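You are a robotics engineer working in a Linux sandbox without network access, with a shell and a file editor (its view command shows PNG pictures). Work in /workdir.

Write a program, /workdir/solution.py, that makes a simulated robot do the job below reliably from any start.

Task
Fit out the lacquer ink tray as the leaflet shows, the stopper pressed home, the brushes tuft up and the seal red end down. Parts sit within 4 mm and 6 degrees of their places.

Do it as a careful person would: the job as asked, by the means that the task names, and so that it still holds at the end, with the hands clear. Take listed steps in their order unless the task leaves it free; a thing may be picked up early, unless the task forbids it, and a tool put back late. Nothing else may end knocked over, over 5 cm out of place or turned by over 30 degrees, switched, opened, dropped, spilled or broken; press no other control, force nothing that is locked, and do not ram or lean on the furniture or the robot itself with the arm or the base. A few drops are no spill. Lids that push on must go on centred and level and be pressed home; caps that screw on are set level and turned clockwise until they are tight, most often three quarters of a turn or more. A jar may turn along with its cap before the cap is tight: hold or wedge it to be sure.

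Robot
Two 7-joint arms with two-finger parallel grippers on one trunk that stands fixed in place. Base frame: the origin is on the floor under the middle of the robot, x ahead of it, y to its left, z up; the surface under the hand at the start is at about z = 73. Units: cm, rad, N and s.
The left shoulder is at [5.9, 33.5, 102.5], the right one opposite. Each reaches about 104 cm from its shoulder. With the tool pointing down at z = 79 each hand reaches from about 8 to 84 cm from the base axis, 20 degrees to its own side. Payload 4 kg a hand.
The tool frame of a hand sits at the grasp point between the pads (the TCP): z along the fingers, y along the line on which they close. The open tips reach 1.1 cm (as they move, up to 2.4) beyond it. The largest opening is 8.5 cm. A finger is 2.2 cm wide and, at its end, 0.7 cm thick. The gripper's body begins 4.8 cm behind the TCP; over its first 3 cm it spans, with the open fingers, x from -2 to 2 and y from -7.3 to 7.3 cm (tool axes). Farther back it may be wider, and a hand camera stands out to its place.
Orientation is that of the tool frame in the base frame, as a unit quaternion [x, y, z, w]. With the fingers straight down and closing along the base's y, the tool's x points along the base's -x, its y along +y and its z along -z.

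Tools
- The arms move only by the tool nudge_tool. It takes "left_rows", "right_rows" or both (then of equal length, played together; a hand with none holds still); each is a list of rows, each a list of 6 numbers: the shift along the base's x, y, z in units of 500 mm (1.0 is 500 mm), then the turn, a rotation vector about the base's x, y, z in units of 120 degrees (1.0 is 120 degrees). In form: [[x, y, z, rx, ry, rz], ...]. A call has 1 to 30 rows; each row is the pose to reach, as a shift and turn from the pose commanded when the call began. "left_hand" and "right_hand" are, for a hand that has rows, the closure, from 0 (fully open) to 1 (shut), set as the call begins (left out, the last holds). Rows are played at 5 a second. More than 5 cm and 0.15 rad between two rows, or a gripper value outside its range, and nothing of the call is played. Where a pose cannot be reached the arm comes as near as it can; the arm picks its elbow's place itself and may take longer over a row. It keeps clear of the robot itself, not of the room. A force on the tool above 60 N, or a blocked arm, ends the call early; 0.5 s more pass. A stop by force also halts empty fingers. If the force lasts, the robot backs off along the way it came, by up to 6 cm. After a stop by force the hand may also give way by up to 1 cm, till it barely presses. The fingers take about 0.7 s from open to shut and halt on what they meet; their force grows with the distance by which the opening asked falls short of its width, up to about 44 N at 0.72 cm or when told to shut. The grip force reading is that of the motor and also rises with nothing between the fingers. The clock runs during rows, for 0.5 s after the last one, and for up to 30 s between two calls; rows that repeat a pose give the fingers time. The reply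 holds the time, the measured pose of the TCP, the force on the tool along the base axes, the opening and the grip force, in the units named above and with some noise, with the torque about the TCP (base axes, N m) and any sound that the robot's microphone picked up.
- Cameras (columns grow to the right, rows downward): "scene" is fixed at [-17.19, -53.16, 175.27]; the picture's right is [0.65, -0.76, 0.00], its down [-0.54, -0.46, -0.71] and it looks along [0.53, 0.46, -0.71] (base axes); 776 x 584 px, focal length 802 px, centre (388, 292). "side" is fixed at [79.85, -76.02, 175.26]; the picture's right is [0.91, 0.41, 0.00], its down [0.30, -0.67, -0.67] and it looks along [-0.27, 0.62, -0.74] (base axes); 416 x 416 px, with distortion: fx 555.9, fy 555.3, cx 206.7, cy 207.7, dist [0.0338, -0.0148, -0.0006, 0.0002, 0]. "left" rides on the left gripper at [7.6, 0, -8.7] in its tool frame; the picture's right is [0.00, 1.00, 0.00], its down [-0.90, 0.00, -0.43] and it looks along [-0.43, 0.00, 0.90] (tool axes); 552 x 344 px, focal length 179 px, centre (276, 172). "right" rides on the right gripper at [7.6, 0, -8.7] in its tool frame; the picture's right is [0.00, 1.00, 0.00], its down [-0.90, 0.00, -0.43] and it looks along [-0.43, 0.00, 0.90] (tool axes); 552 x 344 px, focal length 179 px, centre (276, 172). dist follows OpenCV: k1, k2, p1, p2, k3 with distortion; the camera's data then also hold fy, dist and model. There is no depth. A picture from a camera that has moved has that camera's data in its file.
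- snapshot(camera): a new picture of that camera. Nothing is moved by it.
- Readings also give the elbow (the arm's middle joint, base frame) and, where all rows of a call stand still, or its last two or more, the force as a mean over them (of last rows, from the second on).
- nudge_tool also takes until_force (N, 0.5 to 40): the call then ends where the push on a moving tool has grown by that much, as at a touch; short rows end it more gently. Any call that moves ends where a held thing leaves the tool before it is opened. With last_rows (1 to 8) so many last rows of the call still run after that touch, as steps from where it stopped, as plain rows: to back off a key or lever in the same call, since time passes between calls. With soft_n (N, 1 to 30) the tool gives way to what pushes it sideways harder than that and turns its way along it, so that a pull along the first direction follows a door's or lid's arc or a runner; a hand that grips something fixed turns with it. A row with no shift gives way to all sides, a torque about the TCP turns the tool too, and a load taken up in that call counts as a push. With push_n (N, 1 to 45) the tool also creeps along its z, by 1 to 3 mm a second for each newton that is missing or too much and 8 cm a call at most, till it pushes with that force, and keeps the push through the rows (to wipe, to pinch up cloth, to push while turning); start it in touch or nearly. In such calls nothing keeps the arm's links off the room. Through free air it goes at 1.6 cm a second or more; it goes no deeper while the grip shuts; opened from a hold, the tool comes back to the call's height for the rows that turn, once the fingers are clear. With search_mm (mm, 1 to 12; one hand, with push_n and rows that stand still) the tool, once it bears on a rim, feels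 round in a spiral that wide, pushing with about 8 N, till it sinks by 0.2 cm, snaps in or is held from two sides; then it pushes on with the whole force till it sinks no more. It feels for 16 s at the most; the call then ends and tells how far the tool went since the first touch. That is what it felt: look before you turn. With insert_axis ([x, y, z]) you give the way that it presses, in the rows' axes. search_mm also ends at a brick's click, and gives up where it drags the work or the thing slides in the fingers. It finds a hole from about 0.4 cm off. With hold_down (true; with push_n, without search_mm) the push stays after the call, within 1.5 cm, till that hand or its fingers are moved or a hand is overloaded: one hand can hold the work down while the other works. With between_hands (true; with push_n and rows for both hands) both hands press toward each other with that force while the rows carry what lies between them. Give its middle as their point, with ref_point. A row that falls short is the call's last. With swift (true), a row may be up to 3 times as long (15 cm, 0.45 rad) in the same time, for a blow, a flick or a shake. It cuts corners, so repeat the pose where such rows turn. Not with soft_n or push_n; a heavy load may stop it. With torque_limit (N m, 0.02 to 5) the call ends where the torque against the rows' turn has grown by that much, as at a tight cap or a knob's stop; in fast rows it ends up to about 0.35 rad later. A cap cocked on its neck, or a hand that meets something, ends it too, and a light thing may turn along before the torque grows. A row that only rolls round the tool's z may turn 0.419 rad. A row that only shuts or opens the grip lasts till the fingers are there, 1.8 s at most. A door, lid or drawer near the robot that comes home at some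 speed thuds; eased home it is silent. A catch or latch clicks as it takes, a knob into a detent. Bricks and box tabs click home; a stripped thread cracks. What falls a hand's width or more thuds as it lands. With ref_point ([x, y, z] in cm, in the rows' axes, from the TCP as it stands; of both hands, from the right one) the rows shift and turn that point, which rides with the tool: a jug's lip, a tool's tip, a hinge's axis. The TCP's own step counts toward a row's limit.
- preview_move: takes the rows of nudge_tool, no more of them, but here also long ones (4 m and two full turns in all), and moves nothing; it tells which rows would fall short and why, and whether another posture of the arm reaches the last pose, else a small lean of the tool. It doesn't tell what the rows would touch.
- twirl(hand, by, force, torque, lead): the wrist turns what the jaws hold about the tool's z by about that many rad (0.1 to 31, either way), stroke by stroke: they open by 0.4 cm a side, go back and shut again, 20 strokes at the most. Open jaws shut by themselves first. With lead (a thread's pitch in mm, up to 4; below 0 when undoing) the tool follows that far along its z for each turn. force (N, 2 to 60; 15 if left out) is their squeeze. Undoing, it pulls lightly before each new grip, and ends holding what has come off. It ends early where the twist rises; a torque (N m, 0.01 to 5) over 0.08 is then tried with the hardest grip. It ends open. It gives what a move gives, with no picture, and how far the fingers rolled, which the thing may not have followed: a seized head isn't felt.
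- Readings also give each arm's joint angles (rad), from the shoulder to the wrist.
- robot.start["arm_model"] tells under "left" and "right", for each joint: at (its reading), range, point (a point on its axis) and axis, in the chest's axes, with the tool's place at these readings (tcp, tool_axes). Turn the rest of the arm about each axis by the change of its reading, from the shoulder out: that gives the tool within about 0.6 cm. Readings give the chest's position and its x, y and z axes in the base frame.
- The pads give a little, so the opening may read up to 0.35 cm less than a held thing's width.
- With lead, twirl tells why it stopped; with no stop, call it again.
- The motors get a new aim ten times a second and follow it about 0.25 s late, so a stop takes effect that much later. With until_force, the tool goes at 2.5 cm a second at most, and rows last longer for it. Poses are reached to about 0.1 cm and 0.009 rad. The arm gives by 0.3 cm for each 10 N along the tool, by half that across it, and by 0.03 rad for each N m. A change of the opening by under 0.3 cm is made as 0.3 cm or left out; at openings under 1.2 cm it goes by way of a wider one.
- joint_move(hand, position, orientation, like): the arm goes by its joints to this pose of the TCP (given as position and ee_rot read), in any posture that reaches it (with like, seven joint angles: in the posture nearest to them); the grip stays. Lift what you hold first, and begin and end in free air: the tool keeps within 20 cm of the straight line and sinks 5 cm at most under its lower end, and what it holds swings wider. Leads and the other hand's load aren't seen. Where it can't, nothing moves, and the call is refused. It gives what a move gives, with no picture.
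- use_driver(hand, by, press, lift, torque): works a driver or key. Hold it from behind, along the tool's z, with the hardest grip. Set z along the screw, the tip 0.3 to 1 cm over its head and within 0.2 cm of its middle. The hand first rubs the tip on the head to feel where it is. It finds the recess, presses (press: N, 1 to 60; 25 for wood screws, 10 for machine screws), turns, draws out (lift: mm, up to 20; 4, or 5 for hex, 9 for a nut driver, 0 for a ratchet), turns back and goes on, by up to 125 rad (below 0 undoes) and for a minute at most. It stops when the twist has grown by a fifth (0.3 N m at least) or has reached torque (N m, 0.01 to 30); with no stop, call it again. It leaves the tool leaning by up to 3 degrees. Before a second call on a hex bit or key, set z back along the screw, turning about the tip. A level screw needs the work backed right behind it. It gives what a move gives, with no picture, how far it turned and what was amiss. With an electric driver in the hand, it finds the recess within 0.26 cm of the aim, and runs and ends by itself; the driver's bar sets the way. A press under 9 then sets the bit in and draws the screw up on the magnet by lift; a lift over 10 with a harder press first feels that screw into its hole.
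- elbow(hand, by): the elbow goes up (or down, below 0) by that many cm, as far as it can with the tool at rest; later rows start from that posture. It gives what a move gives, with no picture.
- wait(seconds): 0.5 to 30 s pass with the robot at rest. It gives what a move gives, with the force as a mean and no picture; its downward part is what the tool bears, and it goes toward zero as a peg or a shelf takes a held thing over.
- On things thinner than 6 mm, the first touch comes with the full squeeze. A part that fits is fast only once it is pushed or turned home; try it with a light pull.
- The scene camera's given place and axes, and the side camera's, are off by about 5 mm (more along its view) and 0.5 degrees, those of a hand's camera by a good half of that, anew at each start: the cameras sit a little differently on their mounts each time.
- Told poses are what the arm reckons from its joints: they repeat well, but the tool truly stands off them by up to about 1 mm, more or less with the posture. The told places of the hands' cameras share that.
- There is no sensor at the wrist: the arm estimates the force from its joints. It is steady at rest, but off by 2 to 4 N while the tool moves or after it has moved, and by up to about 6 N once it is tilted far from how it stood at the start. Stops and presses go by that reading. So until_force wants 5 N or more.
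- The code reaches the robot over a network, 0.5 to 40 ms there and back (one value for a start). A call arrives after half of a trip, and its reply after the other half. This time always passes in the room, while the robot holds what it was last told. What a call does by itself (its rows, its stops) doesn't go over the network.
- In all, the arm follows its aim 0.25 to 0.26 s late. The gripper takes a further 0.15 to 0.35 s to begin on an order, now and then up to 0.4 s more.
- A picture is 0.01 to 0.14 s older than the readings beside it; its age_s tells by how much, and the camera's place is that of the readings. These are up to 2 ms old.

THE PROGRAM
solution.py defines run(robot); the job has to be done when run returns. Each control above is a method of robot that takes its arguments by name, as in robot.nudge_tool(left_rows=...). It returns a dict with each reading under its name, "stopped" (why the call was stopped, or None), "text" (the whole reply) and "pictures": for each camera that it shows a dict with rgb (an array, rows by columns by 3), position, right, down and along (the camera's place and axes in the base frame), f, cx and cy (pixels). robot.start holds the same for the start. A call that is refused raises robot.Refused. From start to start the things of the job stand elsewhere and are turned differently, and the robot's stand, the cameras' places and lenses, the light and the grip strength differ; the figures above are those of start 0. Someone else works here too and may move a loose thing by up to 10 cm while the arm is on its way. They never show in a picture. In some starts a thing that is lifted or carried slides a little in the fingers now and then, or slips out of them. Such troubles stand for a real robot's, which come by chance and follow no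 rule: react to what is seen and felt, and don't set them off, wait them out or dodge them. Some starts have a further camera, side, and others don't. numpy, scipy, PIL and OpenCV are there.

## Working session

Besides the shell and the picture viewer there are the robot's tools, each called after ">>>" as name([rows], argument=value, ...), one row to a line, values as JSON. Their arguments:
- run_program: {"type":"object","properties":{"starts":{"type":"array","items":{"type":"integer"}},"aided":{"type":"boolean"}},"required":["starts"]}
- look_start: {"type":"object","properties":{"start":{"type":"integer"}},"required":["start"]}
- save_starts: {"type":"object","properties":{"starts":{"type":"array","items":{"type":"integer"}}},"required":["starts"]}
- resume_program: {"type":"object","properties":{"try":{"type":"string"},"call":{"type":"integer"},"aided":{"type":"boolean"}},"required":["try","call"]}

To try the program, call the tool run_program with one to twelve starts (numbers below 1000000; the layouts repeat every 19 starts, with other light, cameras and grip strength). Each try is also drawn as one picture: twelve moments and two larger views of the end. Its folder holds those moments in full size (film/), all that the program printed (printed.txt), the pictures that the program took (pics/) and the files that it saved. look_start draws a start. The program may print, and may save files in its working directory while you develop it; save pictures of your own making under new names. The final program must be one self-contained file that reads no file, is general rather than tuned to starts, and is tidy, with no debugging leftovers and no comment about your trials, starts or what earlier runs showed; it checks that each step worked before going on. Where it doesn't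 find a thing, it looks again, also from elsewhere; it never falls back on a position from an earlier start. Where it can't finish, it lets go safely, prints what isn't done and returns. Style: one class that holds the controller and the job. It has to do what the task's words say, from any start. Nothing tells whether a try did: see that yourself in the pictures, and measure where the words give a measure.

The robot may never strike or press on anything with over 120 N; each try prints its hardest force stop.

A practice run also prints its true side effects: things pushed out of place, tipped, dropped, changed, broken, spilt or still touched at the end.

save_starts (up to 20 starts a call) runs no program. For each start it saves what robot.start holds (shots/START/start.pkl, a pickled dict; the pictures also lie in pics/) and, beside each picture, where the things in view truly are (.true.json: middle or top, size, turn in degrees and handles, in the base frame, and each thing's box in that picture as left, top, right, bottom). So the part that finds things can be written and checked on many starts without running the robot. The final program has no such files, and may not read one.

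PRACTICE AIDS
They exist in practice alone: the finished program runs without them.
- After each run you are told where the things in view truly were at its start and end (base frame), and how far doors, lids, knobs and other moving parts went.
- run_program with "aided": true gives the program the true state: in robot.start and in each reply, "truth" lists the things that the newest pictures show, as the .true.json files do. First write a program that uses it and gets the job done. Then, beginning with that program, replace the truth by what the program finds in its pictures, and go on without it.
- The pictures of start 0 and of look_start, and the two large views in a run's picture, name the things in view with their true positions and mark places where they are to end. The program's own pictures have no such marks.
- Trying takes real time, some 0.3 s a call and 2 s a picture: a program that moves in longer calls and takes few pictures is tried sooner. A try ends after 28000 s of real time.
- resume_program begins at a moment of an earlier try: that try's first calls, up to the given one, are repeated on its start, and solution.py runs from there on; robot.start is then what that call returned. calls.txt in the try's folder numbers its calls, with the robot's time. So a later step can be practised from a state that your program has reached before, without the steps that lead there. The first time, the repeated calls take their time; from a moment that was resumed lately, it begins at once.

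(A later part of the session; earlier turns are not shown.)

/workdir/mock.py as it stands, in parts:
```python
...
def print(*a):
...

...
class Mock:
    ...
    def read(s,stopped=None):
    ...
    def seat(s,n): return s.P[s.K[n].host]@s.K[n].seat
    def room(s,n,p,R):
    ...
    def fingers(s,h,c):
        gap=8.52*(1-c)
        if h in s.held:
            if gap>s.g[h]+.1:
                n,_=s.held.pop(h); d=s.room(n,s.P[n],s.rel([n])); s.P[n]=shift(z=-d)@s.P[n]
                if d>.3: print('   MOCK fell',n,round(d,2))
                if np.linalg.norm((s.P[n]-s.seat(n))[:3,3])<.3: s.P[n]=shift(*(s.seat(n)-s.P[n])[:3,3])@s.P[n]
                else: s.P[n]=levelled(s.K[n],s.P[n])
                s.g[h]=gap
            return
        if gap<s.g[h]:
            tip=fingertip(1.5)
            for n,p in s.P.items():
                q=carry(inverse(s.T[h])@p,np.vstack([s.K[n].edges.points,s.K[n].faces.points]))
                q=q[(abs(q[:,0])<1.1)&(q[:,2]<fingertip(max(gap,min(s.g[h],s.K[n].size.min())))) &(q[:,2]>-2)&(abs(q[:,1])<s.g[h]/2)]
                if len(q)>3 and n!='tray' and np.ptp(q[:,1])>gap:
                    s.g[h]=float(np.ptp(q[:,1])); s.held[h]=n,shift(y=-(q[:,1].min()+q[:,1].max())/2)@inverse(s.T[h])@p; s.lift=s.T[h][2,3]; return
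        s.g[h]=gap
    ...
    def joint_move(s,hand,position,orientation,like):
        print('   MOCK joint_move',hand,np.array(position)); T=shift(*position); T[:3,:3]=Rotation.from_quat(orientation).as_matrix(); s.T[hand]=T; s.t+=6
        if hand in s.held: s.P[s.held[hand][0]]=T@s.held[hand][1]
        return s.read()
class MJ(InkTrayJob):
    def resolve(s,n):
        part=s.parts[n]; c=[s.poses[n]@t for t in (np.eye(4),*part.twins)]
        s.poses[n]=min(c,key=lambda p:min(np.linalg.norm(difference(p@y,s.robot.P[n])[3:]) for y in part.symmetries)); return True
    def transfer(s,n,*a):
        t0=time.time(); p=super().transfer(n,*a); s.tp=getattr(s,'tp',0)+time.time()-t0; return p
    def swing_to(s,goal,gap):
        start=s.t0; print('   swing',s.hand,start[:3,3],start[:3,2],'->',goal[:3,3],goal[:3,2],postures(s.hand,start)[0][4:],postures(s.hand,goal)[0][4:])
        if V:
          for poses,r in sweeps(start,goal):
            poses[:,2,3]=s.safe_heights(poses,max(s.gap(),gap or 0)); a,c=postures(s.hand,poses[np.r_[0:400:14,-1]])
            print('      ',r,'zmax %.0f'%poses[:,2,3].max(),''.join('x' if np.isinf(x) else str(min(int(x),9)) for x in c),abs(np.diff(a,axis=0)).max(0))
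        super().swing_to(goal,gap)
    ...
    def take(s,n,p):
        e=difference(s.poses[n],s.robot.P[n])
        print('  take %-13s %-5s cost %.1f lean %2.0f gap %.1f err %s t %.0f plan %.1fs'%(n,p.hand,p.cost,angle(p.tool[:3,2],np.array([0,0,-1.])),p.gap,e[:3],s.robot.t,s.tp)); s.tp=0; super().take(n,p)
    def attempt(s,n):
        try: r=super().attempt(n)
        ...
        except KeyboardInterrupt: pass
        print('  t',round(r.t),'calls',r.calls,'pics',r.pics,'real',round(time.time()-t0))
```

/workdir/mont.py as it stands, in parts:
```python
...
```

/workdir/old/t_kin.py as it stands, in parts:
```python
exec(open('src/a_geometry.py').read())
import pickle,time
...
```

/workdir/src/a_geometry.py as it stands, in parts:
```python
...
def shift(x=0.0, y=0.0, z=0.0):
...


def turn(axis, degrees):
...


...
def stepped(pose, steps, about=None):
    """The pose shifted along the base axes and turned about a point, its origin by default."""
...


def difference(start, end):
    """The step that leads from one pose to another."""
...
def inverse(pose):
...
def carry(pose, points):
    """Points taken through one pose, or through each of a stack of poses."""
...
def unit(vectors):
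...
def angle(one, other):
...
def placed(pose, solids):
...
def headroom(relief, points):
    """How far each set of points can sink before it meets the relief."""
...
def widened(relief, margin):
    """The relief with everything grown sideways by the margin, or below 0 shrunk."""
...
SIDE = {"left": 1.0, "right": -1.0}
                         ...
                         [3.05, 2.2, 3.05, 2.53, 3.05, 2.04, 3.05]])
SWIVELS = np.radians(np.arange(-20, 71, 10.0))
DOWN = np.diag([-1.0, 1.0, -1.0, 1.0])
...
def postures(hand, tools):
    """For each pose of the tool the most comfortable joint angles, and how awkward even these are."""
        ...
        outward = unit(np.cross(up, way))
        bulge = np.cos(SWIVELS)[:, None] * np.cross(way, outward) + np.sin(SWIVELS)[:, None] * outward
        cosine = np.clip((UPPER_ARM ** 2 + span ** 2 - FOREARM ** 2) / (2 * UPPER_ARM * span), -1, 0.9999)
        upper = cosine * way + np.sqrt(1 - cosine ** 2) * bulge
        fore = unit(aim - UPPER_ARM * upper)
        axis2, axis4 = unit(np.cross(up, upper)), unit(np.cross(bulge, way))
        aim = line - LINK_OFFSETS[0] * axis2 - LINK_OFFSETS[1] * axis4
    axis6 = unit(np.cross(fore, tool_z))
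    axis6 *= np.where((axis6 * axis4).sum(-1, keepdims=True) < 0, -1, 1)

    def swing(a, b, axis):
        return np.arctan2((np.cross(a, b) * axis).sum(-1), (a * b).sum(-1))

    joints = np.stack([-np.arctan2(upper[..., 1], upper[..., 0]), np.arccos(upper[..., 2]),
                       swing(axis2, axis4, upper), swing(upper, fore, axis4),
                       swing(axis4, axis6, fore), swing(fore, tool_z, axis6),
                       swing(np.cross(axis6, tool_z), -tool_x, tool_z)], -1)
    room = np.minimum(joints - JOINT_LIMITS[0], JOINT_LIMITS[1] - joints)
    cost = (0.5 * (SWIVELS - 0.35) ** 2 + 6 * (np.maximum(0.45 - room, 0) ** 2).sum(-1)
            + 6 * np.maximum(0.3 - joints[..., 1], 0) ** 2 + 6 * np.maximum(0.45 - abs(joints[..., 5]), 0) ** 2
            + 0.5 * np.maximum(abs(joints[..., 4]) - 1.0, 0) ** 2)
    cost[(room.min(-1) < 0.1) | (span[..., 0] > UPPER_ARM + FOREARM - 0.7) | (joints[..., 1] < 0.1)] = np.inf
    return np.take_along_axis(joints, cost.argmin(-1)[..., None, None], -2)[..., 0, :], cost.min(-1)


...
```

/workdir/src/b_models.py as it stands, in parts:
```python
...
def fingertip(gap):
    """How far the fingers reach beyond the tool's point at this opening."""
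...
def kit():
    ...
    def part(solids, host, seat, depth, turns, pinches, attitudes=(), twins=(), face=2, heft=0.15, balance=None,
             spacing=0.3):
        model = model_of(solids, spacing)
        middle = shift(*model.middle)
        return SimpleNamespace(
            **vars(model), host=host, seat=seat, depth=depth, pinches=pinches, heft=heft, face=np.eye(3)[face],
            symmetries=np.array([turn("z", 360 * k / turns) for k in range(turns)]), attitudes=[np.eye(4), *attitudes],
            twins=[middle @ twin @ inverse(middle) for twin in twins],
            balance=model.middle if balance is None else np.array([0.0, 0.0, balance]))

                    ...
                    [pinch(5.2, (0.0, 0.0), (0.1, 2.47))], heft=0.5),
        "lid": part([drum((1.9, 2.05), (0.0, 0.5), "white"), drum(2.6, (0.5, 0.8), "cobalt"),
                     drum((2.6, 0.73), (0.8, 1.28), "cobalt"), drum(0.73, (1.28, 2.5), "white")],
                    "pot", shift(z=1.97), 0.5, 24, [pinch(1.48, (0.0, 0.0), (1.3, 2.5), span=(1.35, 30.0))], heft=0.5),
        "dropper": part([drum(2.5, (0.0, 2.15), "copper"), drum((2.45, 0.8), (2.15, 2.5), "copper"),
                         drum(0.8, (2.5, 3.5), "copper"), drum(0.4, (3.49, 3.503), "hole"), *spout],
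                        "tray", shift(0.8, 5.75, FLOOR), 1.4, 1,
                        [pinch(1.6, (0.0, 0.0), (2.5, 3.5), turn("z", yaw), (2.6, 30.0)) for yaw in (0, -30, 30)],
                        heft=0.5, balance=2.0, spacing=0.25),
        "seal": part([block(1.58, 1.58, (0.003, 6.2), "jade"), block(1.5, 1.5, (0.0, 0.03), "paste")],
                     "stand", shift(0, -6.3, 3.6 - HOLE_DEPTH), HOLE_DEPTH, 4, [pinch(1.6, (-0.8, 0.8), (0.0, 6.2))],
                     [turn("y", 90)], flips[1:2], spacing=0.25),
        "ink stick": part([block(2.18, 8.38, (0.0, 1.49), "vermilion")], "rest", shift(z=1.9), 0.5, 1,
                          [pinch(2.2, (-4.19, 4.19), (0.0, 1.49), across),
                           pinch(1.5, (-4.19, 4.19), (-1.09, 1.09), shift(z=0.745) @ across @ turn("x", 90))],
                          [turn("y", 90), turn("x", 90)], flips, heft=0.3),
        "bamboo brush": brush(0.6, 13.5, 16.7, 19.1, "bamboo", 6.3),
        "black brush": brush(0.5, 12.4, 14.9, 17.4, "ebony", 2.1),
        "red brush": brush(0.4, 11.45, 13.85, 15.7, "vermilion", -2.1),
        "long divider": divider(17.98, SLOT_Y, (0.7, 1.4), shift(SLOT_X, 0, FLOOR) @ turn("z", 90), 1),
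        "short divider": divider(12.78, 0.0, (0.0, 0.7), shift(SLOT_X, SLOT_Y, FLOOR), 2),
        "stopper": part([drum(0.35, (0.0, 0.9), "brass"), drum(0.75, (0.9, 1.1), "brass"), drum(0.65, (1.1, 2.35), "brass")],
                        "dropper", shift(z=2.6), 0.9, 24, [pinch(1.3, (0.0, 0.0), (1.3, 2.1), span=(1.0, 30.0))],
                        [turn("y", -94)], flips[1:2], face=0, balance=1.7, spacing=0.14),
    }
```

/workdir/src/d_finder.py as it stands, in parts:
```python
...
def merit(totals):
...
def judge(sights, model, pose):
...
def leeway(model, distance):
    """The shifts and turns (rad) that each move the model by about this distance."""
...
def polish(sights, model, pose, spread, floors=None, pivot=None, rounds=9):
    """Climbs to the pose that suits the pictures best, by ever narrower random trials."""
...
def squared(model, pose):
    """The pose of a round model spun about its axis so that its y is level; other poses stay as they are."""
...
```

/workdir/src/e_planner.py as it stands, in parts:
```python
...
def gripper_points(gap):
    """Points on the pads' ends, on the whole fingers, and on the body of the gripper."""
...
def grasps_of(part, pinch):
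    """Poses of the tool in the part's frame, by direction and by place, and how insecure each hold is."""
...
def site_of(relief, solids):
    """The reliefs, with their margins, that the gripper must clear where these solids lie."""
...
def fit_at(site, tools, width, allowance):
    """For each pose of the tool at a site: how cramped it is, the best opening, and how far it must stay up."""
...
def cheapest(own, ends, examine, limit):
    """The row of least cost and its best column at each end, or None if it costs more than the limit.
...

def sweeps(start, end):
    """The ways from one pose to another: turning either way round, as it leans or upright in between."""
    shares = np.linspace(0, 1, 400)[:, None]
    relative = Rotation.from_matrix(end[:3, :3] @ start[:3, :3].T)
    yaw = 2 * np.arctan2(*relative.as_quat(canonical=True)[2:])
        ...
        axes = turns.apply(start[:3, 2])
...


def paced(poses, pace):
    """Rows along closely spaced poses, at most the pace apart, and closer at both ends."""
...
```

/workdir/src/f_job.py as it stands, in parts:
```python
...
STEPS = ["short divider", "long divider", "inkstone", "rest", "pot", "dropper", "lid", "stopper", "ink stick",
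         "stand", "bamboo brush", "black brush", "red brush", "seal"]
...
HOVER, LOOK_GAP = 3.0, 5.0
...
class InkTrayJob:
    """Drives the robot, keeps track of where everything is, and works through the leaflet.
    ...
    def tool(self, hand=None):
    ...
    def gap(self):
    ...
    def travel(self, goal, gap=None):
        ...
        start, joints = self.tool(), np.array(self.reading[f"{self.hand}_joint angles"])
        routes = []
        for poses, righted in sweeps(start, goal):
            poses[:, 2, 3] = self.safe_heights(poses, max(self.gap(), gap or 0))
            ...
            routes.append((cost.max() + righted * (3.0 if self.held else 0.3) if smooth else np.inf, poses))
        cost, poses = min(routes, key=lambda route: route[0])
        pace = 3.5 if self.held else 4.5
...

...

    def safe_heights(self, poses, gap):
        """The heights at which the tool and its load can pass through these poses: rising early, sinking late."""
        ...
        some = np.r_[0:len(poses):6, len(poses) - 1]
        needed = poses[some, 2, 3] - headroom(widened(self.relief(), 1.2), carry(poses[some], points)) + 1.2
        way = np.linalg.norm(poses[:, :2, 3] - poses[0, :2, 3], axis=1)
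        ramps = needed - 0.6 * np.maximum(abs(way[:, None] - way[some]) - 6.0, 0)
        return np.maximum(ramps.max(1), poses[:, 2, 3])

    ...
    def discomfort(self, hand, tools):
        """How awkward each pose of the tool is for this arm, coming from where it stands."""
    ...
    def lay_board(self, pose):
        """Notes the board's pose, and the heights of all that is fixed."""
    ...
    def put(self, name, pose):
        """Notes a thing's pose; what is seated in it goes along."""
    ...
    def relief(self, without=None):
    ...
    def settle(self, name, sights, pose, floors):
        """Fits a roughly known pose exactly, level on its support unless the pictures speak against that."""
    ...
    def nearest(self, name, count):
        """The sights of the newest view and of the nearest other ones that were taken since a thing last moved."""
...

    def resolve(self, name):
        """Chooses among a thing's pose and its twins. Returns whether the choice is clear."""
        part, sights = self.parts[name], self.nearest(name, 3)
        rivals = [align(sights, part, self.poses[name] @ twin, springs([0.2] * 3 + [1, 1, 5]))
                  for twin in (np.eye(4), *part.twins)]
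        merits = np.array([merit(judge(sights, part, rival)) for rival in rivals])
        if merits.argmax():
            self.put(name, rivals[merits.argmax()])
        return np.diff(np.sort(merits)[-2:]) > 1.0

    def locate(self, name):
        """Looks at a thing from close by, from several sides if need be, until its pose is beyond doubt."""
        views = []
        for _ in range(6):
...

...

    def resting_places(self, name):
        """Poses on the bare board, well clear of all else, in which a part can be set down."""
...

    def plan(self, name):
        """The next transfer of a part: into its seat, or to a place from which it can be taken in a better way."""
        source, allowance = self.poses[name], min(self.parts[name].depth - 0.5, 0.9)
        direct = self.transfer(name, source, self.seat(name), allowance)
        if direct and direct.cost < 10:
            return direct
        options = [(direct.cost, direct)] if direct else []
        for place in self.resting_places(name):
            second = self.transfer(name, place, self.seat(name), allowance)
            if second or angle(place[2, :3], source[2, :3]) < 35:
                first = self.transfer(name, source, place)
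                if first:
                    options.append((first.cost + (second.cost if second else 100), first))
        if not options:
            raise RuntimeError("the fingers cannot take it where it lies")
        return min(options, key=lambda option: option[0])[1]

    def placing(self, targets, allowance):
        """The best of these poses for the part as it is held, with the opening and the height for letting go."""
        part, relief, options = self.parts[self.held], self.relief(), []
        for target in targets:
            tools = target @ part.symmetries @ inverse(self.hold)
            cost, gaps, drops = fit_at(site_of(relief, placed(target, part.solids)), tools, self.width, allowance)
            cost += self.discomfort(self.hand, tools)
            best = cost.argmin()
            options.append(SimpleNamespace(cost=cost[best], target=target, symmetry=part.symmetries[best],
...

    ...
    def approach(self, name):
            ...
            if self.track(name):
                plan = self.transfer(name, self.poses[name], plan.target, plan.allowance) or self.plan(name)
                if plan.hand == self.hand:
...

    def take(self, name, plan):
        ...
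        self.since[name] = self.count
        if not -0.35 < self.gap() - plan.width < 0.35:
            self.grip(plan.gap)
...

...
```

```bash
cd /workdir && python - <<'E'
p='src/a_geometry.py'; s=open(p).read()
s=s.replace('''    axis6 *= np.where((axis6 * axis4).sum(-1, keepdims=True) < 0, -1, 1)
''','')
s=s.replace("SWIVELS = np.radians(np.arange(-20, 71, 10.0))","SWIVELS = np.radians(np.arange(-10, 61, 10.0))")
old=s[s.index("    cost = (0.5 * (SWIVELS"):s.index("    cost[(room.min")]
new='''    cost = (1.5 * (SWIVELS - 0.35) ** 2 + 6 * (np.maximum(0.45 - room, 0) ** 2).sum(-1)
            + 6 * np.maximum(0.3 - joints[..., 1], 0) ** 2 + 10 * np.maximum(0.6 - joints[..., 5], 0) ** 2
            + 2 * np.maximum(abs(joints[..., 4]) - 0.9, 0) ** 2)
'''
s=s.replace(old,new)
open(p,'w').write(s)

p='src/e_planner.py'; s=open(p).read()
old=s[s.index("def sweeps("):s.index("def paced(")]
new='''def sweeps(start, end, home):
    """The ways from one pose to another, each with how much of a detour it is.

    They turn either way round: as the tool leans, or upright in between, or also drawn toward a home place.
    """
    shares = np.linspace(0, 1, 400)[:, None]
    relative = Rotation.from_matrix(end[:3, :3] @ start[:3, :3].T)
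    yaw = 2 * np.arctan2(*relative.as_quat(canonical=True)[2:])
    swing = (Rotation.from_rotvec([0, 0, -yaw]) * relative).as_rotvec()
    shifts, bulge = shares * (end - start)[:3, 3], np.clip(4 * np.minimum(shares, 1 - shares), 0, 1)
    for total in (yaw, yaw - np.copysign(2 * np.pi, yaw)):
        turns = Rotation.from_rotvec(shares * (0, 0, total)) * Rotation.from_rotvec(shares * swing)
        axes = turns.apply(start[:3, 2])
        righting = unit(np.cross(axes, (0, 0, -1))) * np.arccos(np.clip(-axes[:, 2:], -1, 1))
        for righted, drawn in ((0, 0.0), (0, 0.4), (1, 0.0), (1, 0.4)):
            steps = np.c_[shifts + drawn * bulge * (home - start[:3, 3] - shifts) * (1, 1, 0),
                          (Rotation.from_rotvec(righted * bulge * righting) * turns).as_rotvec()]
            yield stepped(start, steps), righted, drawn + 0.05 * abs(total)


'''
s=s.replace(old,new)
open(p,'w').write(s)

p='src/f_job.py'; s=open(p).read()
old=s[s.index("        routes = []\n"):s.index("        cost, poses = min(routes")]
new='''        routes, relief = [], widened(self.relief(), 1.2)
        for poses, righted, detour in sweeps(start, goal, np.array([45.0, 20.0 * SIDE[self.hand], 0.0])):
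            poses[:, 2, 3] = self.safe_heights(relief, poses, max(self.gap(), gap or 0))
            angles, cost = postures(self.hand, poses[np.r_[0:400:14, -1]])
            smooth = abs(np.diff(angles, axis=0)).max() < 0.9 and abs(angles[0, 6] - joints[6]) < 2.0
            routes.append((cost[1:-1].max() + detour + righted * (3.0 if self.held else 0.3) if smooth else np.inf, poses))
'''
s=s.replace(old,new)
s=s.replace("def safe_heights(self, poses, gap):","def safe_heights(self, relief, poses, gap):").replace("headroom(widened(self.relief(), 1.2), carry(poses[some], points))","headroom(relief, carry(np.float32(poses[some]), points))")
s=s.replace("        way = np.linalg.norm(poses[:, :2, 3] - poses[0, :2, 3], axis=1)\n","        way = np.r_[0, np.linalg.norm(np.diff(poses[:, :2, 3], axis=0), axis=1).cumsum()]\n")
old=s[s.index("    def resolve("):s.index("    def locate(")]
new='''    def resolve(self, name):
        """Chooses among a thing's pose and its twins. Returns whether the choice is clear."""
        part, sights, floors = self.parts[name], self.nearest(name, 3), self.floors(name)
        rivals = [polish(sights, part, self.poses[name] @ twin, leeway(part, 0.2), floors, rounds=6)
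                  for twin in (np.eye(4), *part.twins)]
        merits = np.array([merit(judge(sights, part, rival)) for rival in rivals])
        best = rivals[merits.argmax()]
        others = [np.linalg.norm(difference(best, rival)[3:]) > 0.5 for rival in rivals]
        if merits.argmax():
            self.put(name, self.settle(name, sights, best, floors)[0])
        return merits.max() - merits[others].max() > 1.0

'''
s=s.replace(old,new)
open(p,'w').write(s)

p='src/b_models.py'; s=open(p).read()
s=s.replace('''        middle = shift(*model.middle)
''','''        centre = model.middle if balance is None else np.array([0.0, 0.0, balance])
''').replace('''            twins=[middle @ twin @ inverse(middle) for twin in twins],
            balance=model.middle if balance is None else np.array([0.0, 0.0, balance]))''','''            twins=[shift(*centre) @ twin @ shift(*-centre) for twin in twins], balance=centre)''')
s=s.replace('''                        heft=0.5, balance=2.0, spacing=0.25),''','''                        twins=[turn("z", yaw) for yaw in range(24, 360, 24)], heft=0.5, balance=2.0, spacing=0.25),''')
open(p,'w').write(s)

p='mock.py'; s=open(p).read()
s=s.replace("for poses,r in sweeps(start,goal):","for poses,r,_ in sweeps(start,goal,np.array([45,20*SIDE[s.hand],0])):").replace("s.safe_heights(poses,","s.safe_heights(widened(s.relief(),1.2),poses,")
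s=s.replace("        print('  take %-13s","        s.line=getattr(s,'line','')+' %s%s%.1f/%.0f'%(n[:5],p.hand[0].upper(),p.cost,angle(p.tool[:3,2],np.array([0,0,-1.])))\n        if V: print('  take %-13s")
s=s.replace("s.tp=0; super().take(n,p)","s.tp=0\n        super().take(n,p)")
s=s.replace("        print('  t',round","        print(J.line); print('  t',round").replace("if d>.3: print('   MOCK fell'","if d>.9: print('   MOCK fell'")
s=s.replace("print('   MOCK joint_move',hand,np.array(position)); ","")
s=s.replace("        part=s.parts[n]; c=[s.poses","        if n=='dropper': super().resolve(n); return True\n        part=s.parts[n]; c=[s.poses")
open(p,'w').write(s)
E
(timeout 575 python mock.py 0 2 4 6 8 10 > o1.txt 2>&1 &); timeout 570 python mock.py 1 3 5 7 9 11 2>&1 | cut -c1-230 | head -50; sleep 5; cut -c1-230 o1.txt | head -50
```

```text
== start ['1']
  FAIL stopper it does not go in
   swing left [39.1  27.64 79.26] [-0.29  0.17 -0.94] -> [44.5  26.46 79.4 ] [-0.02 -0.66 -0.75] [ 0.49  1.   -0.18] [-0.52  0.69  2.35]
   swing left [ 58.37 -14.63  88.05] [ 0.62 -0.17 -0.77] -> [ 60.38 -14.4   88.64] [-0.25 -0.43 -0.87] [1.21 0.6  1.57] [-0.18  1.51  1.54]
   MOCK collision left bamboo brush [52.42 -4.23 88.92] -0.15
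   MOCK collision left bamboo brush [52.44 -4.23 88.72] -0.35
  FAIL bamboo brush it does not go in
The ink tray is fitted out.
 shortR0.7/0 long R0.8/0 inkstL2.5/0 restL5.1/0 potL1.3/0 droppL1.8/0 lidR1.1/0 stoppL5.0/49 stoppL3.7/41 ink sL1.3/0 standL1.3/0 bamboL1.6/30 bamboL1.4/30 blackL1.3/30 red bR1.1/30 sealR1.0/15
  t 504 calls 325 pics 121 real 78
== start ['3']
   MOCK unreachable row right [ 67.75 -41.61  89.25]
   MOCK unreachable row right [ 67.23 -40.92  96.25]
   MOCK unreachable row left [68.47 14.25 81.73]
   MOCK unreachable row left [68.47 14.25 81.47]
   MOCK unreachable row left [68.46 14.26 80.22]
   MOCK unreachable row left [68.46 14.26 81.6 ]
  not seated stopper
  not seated black brush
   swing right [ 62.12 -22.22  80.17] [ 0.3   0.17 -0.94] -> [ 55.7  -26.9   82.15] [-0.01  0.71 -0.71] [1.11 0.62 2.65] [-0.49  0.97  2.19]
  not seated seal
The ink tray is fitted out.
 shortR1.7/15 long R0.8/0 inkstR2.4/0 restR3.5/0 potR1.7/16 droppL2.1/16 lidR1.2/21 stoppR2.7/3 stoppR3.7/41 ink sR1.3/0 standR1.4/0 bamboR1.5/30 blackR1.3/30 blackR1.3/30 red bR1.2/30 sealR1.8/45
  t 476 calls 264 pics 101 real 88
== start ['5']
  FAIL stopper the fingers cannot take it where it lies
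  FAIL stopper the fingers cannot take it where it lies
  FAIL stopper the fingers cannot take it where it lies
 shortL1.2/10 long L1.1/15 inkstL2.1/0 restL3.6/0 potR1.4/20 droppL1.8/0 lidR1.1/0
  t 225 calls 127 pics 58 real 65
== start ['7']
  FAIL long divider the fingers cannot take it where it lies
  FAIL long divider the fingers cannot take it where it lies
  FAIL long divider the fingers cannot take it where it lies
 shortR0.9/0
  t 73 calls 36 pics 28 real 32
== start ['9']
   swing right [ 67.19 -41.54  77.84] [-0.17 -0.3  -0.94] -> [ 70.77 -35.24  80.65] [-0.22 -0.13 -0.97] [0.65 1.4  0.78] [0.46 1.71 0.43]
   MOCK unreachable row right [ 70.77 -35.24  85.84]
   swing right [ 70.77 -35.24  79.15] [-0.22 -0.13 -0.97] -> [56.82  2.63 81.65] [-0.22 -0.13 -0.97] [0.46 1.68 0.42] [ 0.3   1.65 -0.19]
   MOCK unreachable row right [ 70.77 -35.24  96.54]
  not seated stopper
The ink tray is fitted out.
 shortR0.7/0 long R0.8/0 inkstR2.6/0 restL3.9/0 potR1.7/15 droppL1.8/0 lidR1.1/0 stoppL5.1/4 stoppL3.7/41 ink sL1.4/0 standL1.6/0 bamboL1.6/30 blackR1.2/30 red bR1.0/30 sealR1.0/15
  t 437 calls 236 pics 93 real 77
== start ['11']
  not seated stopper
  not seated bamboo brush
   MOCK unreachable row left [48.03 -9.07 96.61]
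   MOCK unreachable row left [47.97 -9.35 98.1 ]
== start ['0']
   MOCK unreachable row right [ 72.63 -19.29  82.55]
   swing right [ 72.63 -19.29  79.05] [-0.15  0.06 -0.99] -> [56.59 12.3  82.97] [ 0.13  0.22 -0.97] [0.25 1.61 0.04] [0.35 0.84 0.15]
   MOCK unreachable row right [ 72.63 -19.29  97.15]
  not seated stopper
The ink tray is fitted out.
 shortR0.7/0 long L0.9/0 inkstL2.8/0 restL3.6/0 potL1.3/0 droppL1.9/0 lidR1.4/9 stoppL2.6/4 stoppL3.7/56 ink sL1.3/0 standL1.3/0 bamboL1.6/30 blackL1.3/30 red bL1.2/30 sealR1.1/15
  t 430 calls 244 pics 93 real 69
== start ['2']
  not seated stopper
  not seated stopper
   swing left [ 58.57 -14.67  88.18] [ 0.62 -0.17 -0.77] -> [ 60.35 -14.38  88.65] [-0.25 -0.43 -0.87] [1.2  0.6  1.58] [-0.18  1.5   1.54]
The ink tray is fitted out.
 shortR3.4/0 long R2.6/0 inkstR2.4/0 restL3.8/0 potR1.6/15 droppL1.8/0 lidR1.2/0 stoppL2.5/4 stoppL3.5/56 stoppL0.6/0 ink sL1.5/11 standL1.4/0 bamboL1.6/30 blackL1.3/30 red bR1.1/30 sealR1.2/15
  t 459 calls 261 pics 97 real 80
== start ['4']
  FAIL stopper the fingers cannot take it where it lies
  FAIL stopper it does not go in
   MOCK unreachable row right [ 55.62 -24.66  97.14]
The ink tray is fitted out.
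 shortR0.7/0 long R1.9/15 inkstR2.1/0 restR3.6/0 potR1.3/0 droppL1.7/0 lidR1.3/0 stoppR6.5/49 stoppR5.0/26 ink sR1.8/18 standR1.5/0 bamboR1.5/30 blackR1.2/30 red bR1.1/30 sealR1.6/30
  t 483 calls 287 pics 113 real 91
== start ['6']
  not seated stopper
   MOCK unreachable row right [ 72.4  -31.37  82.36]
   MOCK unreachable row right [ 72.4  -31.37  81.99]
   MOCK unreachable row right [ 72.4  -31.37  80.88]
   MOCK unreachable row right [ 72.4  -31.37  81.35]
   MOCK unreachable row right [ 72.04 -31.03  84.69]
The ink tray is fitted out.
 shortR0.7/0 long R0.9/0 inkstL2.4/0 restL3.7/0 potR1.7/15 droppL1.7/0 lidR1.1/0 stoppL2.6/4 stoppL3.5/56 ink sL1.2/4 standL1.3/0 bamboL1.6/30 blackL1.3/30 red bR1.0/30 sealR1.1/15
  t 412 calls 237 pics 96 real 76
== start ['8']
  FAIL long divider the fingers cannot take it where it lies
  FAIL long divider the fingers cannot take it where it lies
  FAIL long divider the fingers cannot take it where it lies
 shortR0.9/15
  t 71 calls 35 pics 28 real 30
== start ['10']
  FAIL stopper the fingers cannot take it where it lies
  FAIL stopper the fingers cannot take it where it lies
  FAIL stopper the fingers cannot take it where it lies
 shortR1.8/0 long R0.8/1 inkstL2.5/0 restL3.7/0 potR1.6/15 droppL2.4/8 lidR1.2/17
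  t 236 calls 126 pics 58 real 62
```

```bash
cd /workdir && python - <<'E'
from dev import *
for s in range(19):
    T=load_truth(s); c=np.array(T['board']['centre'])-[4,0,0]; B=inverse(shift(c[0],c[1],73.9)@turn('z',-90))
    f=lambda n: '%s(%.1f,%.1f,%.1f|%d/%d)'%(n,*carry(B,np.array(T[n]['centre'])),T[n]['yaw'],T[n]['tilt']) if n in T else n+'?'
    print(s,c[0],*[f(n) for n in ('stopper','stick','dropper','long')])
E
```

```text
0 51.0 stopper(-31.1,18.3,0.7|3/94) stick(-20.2,17.5,0.7|-150/0) dropper(-31.8,9.9,1.7|118/0) long(0.0,18.0,0.7|-90/0)
1 46.0 stopper(-21.8,4.9,0.7|105/94) stick(-16.1,18.6,0.7|-7/0) dropper(-30.4,11.0,1.7|42/0) long(0.0,18.0,0.7|-90/0)
2 46.0 stopper(-30.6,16.7,0.7|105/94) stick(-20.1,15.0,1.1|163/11) dropper(-28.4,5.5,1.7|-176/0) long(-3.9,11.9,0.7|-92/0)
3 46.0 stopper(-21.2,8.5,0.7|50/94) stick(-29.1,9.0,0.7|-11/0) dropper(-26.9,21.6,1.4|46/16) long(0.0,18.0,0.7|-90/0)
4 41.0 stopper(-12.4,9.1,0.7|145/94) stick(-20.1,13.0,1.0|-71/19) dropper(-29.7,9.4,1.7|-13/0) long(7.7,19.3,0.7|93/0)
5 56.0 stopper(0.1,13.7,0.7|-47/94) stick(-30.6,1.6,0.7|160/0) dropper(-27.4,9.8,1.7|71/0) long(0.0,18.0,0.7|-90/0)
6 51.0 stopper(-20.8,11.5,0.7|-34/94) stick(-13.3,9.5,1.1|-69/4) dropper(-31.6,7.3,1.7|-124/0) long(0.0,18.0,0.7|-90/0)
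7 61.0 stopper(-23.8,1.8,0.7|-62/94) stick(-16.2,12.7,1.3|-23/13) dropper(-14.3,4.1,1.7|156/0) long(0.0,18.0,0.7|-90/0)
8 61.0 stopper(-13.6,11.8,0.7|58/94) stick(-21.2,15.7,1.1|121/7) dropper(-30.0,10.5,1.7|77/0) long(0.0,18.0,0.7|-90/0)
9 51.0 stopper(-26.6,-1.0,0.7|-26/94) stick(-16.3,1.7,0.7|23/0) dropper(-29.0,7.0,1.7|-173/0) long(0.0,18.0,0.7|-90/0)
10 46.0 stopper(-21.4,-15.7,-0.2|-122/94) stick(-26.2,6.6,0.7|-40/0) dropper(-28.2,-12.7,1.6|6/22) long(0.0,18.0,0.7|-90/0)
11 41.0 stopper(-16.7,19.5,0.7|5/94) stick(-21.2,10.5,0.7|93/0) dropper(-31.6,16.9,1.7|98/0) long(0.0,18.0,0.7|-90/0)
12 46.0 stopper(-15.0,11.7,0.7|-170/94) stick(-17.9,6.5,0.7|-19/0) dropper(-14.2,-0.4,1.7|-9/0) long(0.0,18.0,0.7|-90/0)
13 56.0 stopper(-32.6,23.2,-0.2|-55/94) stick(-18.5,12.7,1.3|64/8) dropper(-30.9,6.7,1.7|-110/0) long(0.0,18.0,0.7|-90/0)
14 46.0 stopper(-31.7,20.8,0.0|9/107) stick(-27.0,-14.6,0.2|-7/90) dropper(-21.4,10.2,1.7|54/0) long(0.0,18.0,0.7|-90/0)
15 56.0 stopper(-20.2,9.3,0.7|152/94) stick(-28.8,20.1,0.8|-27/21) dropper(-28.7,11.0,1.7|76/0) long(0.0,18.0,0.7|-90/0)
16 51.0 stopper(-11.3,3.9,0.7|-132/94) stick(-14.5,14.3,1.1|-37/29) dropper(-29.0,5.5,1.7|-90/0) long(0.0,18.0,0.7|-90/0)
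17 46.0 stopper(-24.2,13.4,0.7|-8/94) stick(-19.2,8.4,1.3|-111/15) dropper(-26.9,8.0,1.7|-90/0) long(7.6,19.3,0.7|-87/0)
18 56.0 stopper(-12.6,-11.8,0.7|-157/94) stick(-20.4,10.8,1.1|118/5) dropper(-28.5,11.0,1.7|-46/0) long(0.0,18.0,0.7|-90/0)
```

```bash
cd /workdir && python - <<'E'
p='src/f_job.py'; s=open(p).read()
old=s[s.index("    def transfer("):s.index("    def resting_places(")]
new='''    def transfer(self, name, source, target, allowance=0.0, roll=0.0):
        """The best way to take a part at one pose and let go of it at another, or up to the allowance above.

        With a roll the fingers come askew, to reach further, and the part tips as they shut.
        """
        part, relief = self.parts[name], self.relief(without=name)
        frames = [squared(part, pose) @ part.symmetries for pose in (source, target)]
        sites, allowances = [site_of(relief, placed(pose, part.solids)) for pose in (source, target)], (0.0, allowance)
        best = None
        for pinch, hand in itertools.product(part.pinches, SIDE):
            grasps, own = grasps_of(part, pinch)
            skews = shift(z=fingertip(pinch.width) - 0.7) @ turn("x", roll) @ shift(z=0.7 - fingertip(pinch.width)), np.eye(4)
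            ends = [self.discomfort(hand, poses @ grasps[:, grasps.shape[1] // 2, None] @ skew) + abs(roll) / 10
                    for poses, skew in zip(frames, skews)]
            turns, places = np.nonzero(np.isfinite(own + sum(table.min(1) for table in ends)[:, None]))
            grasps, own, ends = grasps[turns, places], own[turns, places], [table[turns] for table in ends]
            for table, poses, skew, site, drop in zip(ends, frames, skews, sites, allowances):
                pads = carry(np.float32(grasps @ skew), gripper_points(pinch.width)[0]).reshape(-1, 3)
                room = headroom(site.shut, carry(np.float32(poses), pads).reshape(len(poses), len(own), 16, 3))
                table[room.T < 0.12 - drop] = np.inf

            def examine(end, rows, columns):
                tools = frames[end][columns] @ grasps[rows] @ skews[end]
                cost, gaps, _ = fit_at(sites[end], tools, pinch.width, allowances[end])
                beyond = np.isinf(postures(hand, tools)[1] + postures(hand, shift(z=HOVER) @ tools)[1])
                return np.where(beyond, np.inf, cost), gaps, tools

            found = cheapest(own, ends, lambda *index: examine(*index)[0], best.cost if best else np.inf)
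            if found:
                cost, row, columns = found
                _, (gap,), (tool,) = examine(0, [row], columns[:1])
                best = SimpleNamespace(cost=cost, hand=hand, tool=tool, gap=gap, width=pinch.width, grasp=grasps[row],
                                       target=target, allowance=allowance, roll=roll)
        return best

'''
s=s.replace(old,new)
old=s[s.index("        direct = self.transfer(name, source, self.seat"):s.index("        for place in self.resting_places(name):")]
new='''        options = []
        for roll in (0, -8, 8, -16, 16):
            direct = self.transfer(name, source, self.seat(name), allowance, roll)
            if direct and direct.cost < 9:
                return direct
            options += [(direct.cost, direct)] if direct else []
'''
s=s.replace(old,new)
s=s.replace("plan.target, plan.allowance) or","plan.target, plan.allowance, plan.roll) or")
open(p,'w').write(s)
p='src/b_models.py'; s=open(p).read()
s=s.replace('''[pinch(1.3, (0.0, 0.0), (1.3, 2.1), span=(1.0, 30.0))],
''','''
                        [pinch(1.3, (0.0, 0.0), (1.3, 2.1), span=(1.0, 30.0)),
                         pinch(2.35, (0.0, 0.0), (0.0, 0.0), shift(z=1.175) @ turn("x", 90))],
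''')
open(p,'w').write(s)
E
cat > t_plan.py <<'E'
from mock import *
for s in map(int,sys.argv[1:]):
    r=Mock(s); J=InkTrayJob(r); J.poses=dict(r.P); J.lay_board(r.B); line='%d:'%s; t0=time.time()
    for n in STEPS:
        for k in range(4):
            try: p=J.plan(n)
            except RuntimeError: line+=' %s!!!'%n; break
            if p.cost>2.9 or k or p.roll: line+=' %s%s%.1f/%.0f%s'%(n[:5],p.hand[0].upper(),p.cost,angle(p.tool[:3,2],np.array([0,0,-1.])),'r%d'%p.roll if p.roll else '')
            J.hand=p.hand; J.poses[n]=p.target
            if np.allclose(p.target,J.seat(n)): break
            line+='>'
        J.poses[n]=J.seat(n)
    print(line,'(%.0fs)'%(time.time()-t0))
E
(python t_plan.py {0..9} > o1.txt 2>&1 &); python t_plan.py {10..18}; sleep 12; cat o1.txt
```

```text
10: restL4.7/0 droppL3.6/15 stoppL3.8/16> stoppR4.8/41 (9s)
11: restL4.7/0 droppL3.0/0 stoppL4.3/4> stoppL4.2/41 (13s)
12: shortR8.5/30 restL4.6/0 stoppR7.8/49 (7s)
13: restL4.3/0 stoppL4.4/16> stoppR4.8/41 (11s)
14: restL4.5/0 droppL2.9/0 stoppL7.1/17> stoppL3.5/56> ink sL2.6/45 (16s)
15: restL3.6/0 stoppL3.5/4> stoppL3.7/41 ink sL7.1/38 (9s)
16: shortR3.6/15 restL4.5/0 stopper!!! ink sR4.7/41 sealR4.9/30 (12s)
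17: restR3.6/0 stoppR3.2/4> stoppR3.8/41 (13s)
18: restL3.6/0 stoppR3.8/37 (3s)
0: inkstL3.7/0 restL3.6/0 stoppL3.7/4> stoppL3.7/41 (8s)
1: restL4.7/0 stoppL5.8/49 (4s)
2: shortR3.9/0 restL4.7/0 stoppL3.6/4> stoppL3.5/56 (10s)
3: restR3.6/0 stoppR3.2/4> stoppR3.8/41 (13s)
4: restR3.7/0 stoppR7.0/49 (7s)
5: restL3.8/0 droppL2.9/0 stoppL3.7/16> stoppL3.9/41 (10s)
6: restL4.6/0 stoppL3.9/4> stoppL3.5/56 (9s)
7: long R2.8/17r-8 restR3.7/0 stoppL3.6/4> stoppL4.2/41 (12s)
8: long R2.8/17r-8 restR3.6/0 droppL3.4/15 stopper!!! (14s)
9: restL4.7/0 stoppL3.7/4> stoppL4.2/41 (10s)
```

```bash
cd /workdir && python - <<'E'
p='src/f_job.py'; s=open(p).read()
s=s.replace('''allowance=0.0, roll=0.0):''','''allowance=0.0, skew=np.eye(4)):''')
s=s.replace("With a roll the fingers come askew, to reach further, and the part tips as they shut.","With a skew the fingers come turned, to reach further or to find room, and the part follows as they shut.")
s=s.replace('''            skews = shift(z=fingertip(pinch.width) - 0.7) @ turn("x", roll) @ shift(z=0.7 - fingertip(pinch.width)), np.eye(4)
            ends = [self.discomfort(hand, poses @ grasps[:, grasps.shape[1] // 2, None] @ skew) + abs(roll) / 10
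                    for poses, skew in zip(frames, skews)]
''','''            pads = shift(z=fingertip(pinch.width) - 0.7)
            skews = pads @ skew @ inverse(pads), np.eye(4)
            ends = [self.discomfort(hand, poses @ grasps[:, grasps.shape[1] // 2, None] @ each)
                    for poses, each in zip(frames, skews)]
''')
s=s.replace('''            for table, poses, skew, site, drop in zip(ends, frames, skews, sites, allowances):
                pads = carry(np.float32(grasps @ skew), gripper_points(pinch.width)[0]).reshape(-1, 3)
                room = headroom(site.shut, carry(np.float32(poses), pads).reshape(len(poses), len(own), 16, 3))
''','''            for table, poses, each, site, drop in zip(ends, frames, skews, sites, allowances):
                tips = carry(np.float32(grasps @ each), gripper_points(pinch.width)[0]).reshape(-1, 3)
                room = headroom(site.shut, carry(np.float32(poses), tips).reshape(len(poses), len(own), 16, 3))
''')
s=s.replace("allowance=allowance, roll=roll)","allowance=allowance, skew=skew)").replace("plan.allowance, plan.roll)","plan.allowance, plan.skew)")
old=s[s.index("    def plan(self"):s.index("    def placing(")]
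new='''    def plan(self, name):
        """The next transfer of a part: into its seat, or to a place from which it can be taken in a better way."""
        source, seat, allowance = self.poses[name], self.seat(name), min(self.parts[name].depth - 0.5, 0.9)
        rolls = [turn("x", roll) for roll in (0, -8, 8, -16, 16)]
        direct = next(filter(None, (self.transfer(name, source, seat, allowance, roll) for roll in rolls)), None)
        if direct and direct.cost < 5.5:
            return direct
        stages = []
        for place in self.resting_places(name):
            onward = self.transfer(name, place, seat, allowance)
            if onward or angle(place[2, :3], source[2, :3]) < 35:
                stages.append((onward.cost if onward else np.inf, place))
        stages.sort(key=lambda stage: stage[0])
        for skew in [turn("z", twist) for twist in (0, -20, 20, -35, 35)] + rolls[1:]:
            for cost, place in stages:
                if direct and direct.cost < cost + 1.5:
                    break
                first = self.transfer(name, source, place, 0.0, skew)
                if first and not (direct and direct.cost < first.cost + 1.5):
                    return first
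            if direct:
                return direct
        raise RuntimeError("the fingers cannot take it where it lies")

'''
s=s.replace(old,new)
s=s.replace('''        if not -0.35 < self.gap() - plan.width < 0.35:''','''        if not plan.width - 0.35 < self.gap() < (plan.width + 0.35 if plan.skew[0, 0] == 1 else plan.gap - 0.2):''')
open(p,'w').write(s)
E
sed -i "s/ or p.roll:/ or p.skew[1,1]<1:/; s/'r%d'%p.roll if p.roll else ''/'s%d'%np.degrees(np.arccos(p.skew[1,1])) if p.skew[1,1]<1 else ''/" t_plan.py
(python t_plan.py 1 4 8 > o1.txt 2>&1 &); python t_plan.py 12 15 16; sleep 3; cat o1.txt; df -h /workdir | tail -1; du -sh runs; ls runs/008_start1 runs/008_start1/pics | head -24
```

```text
12: shortR5.2/45> shortR1.1/0 restL4.6/0 stoppL3.8/4> stoppL3.5/56 (16s)
15: restL3.6/0 stoppL4.2/4> stoppL3.7/41 ink sL4.4/38> ink sL1.3/0 (12s)
16: shortR3.6/15 restL4.5/0 stoppL5.7/4s19> stoppL3.5/56 ink sR5.5/41 sealR4.9/30 (23s)
1: restL4.7/0 stoppL3.6/4> stoppL3.5/56 (8s)
4: restR3.7/0 stoppR3.3/4> stoppR3.8/41 (11s)
8: long R1.2/17s7 restR3.6/0 droppL3.4/15 stoppL5.8/4s19> stoppL4.2/41 (17s)
/dev/vda        252G  2.1G   80G   3% /
562M	runs
runs/008_start1:
calls.txt
film
film.png
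log.txt
pics
printed.txt
solution.py
views.pkl

runs/008_start1/pics:
000_left.json
000_left.png
000_right.json
000_right.png
000_scene.json
000_scene.png
000_side.json
000_side.png
001_left.json
001_left.png
002_right.json
002_right.png
004_left.json
```

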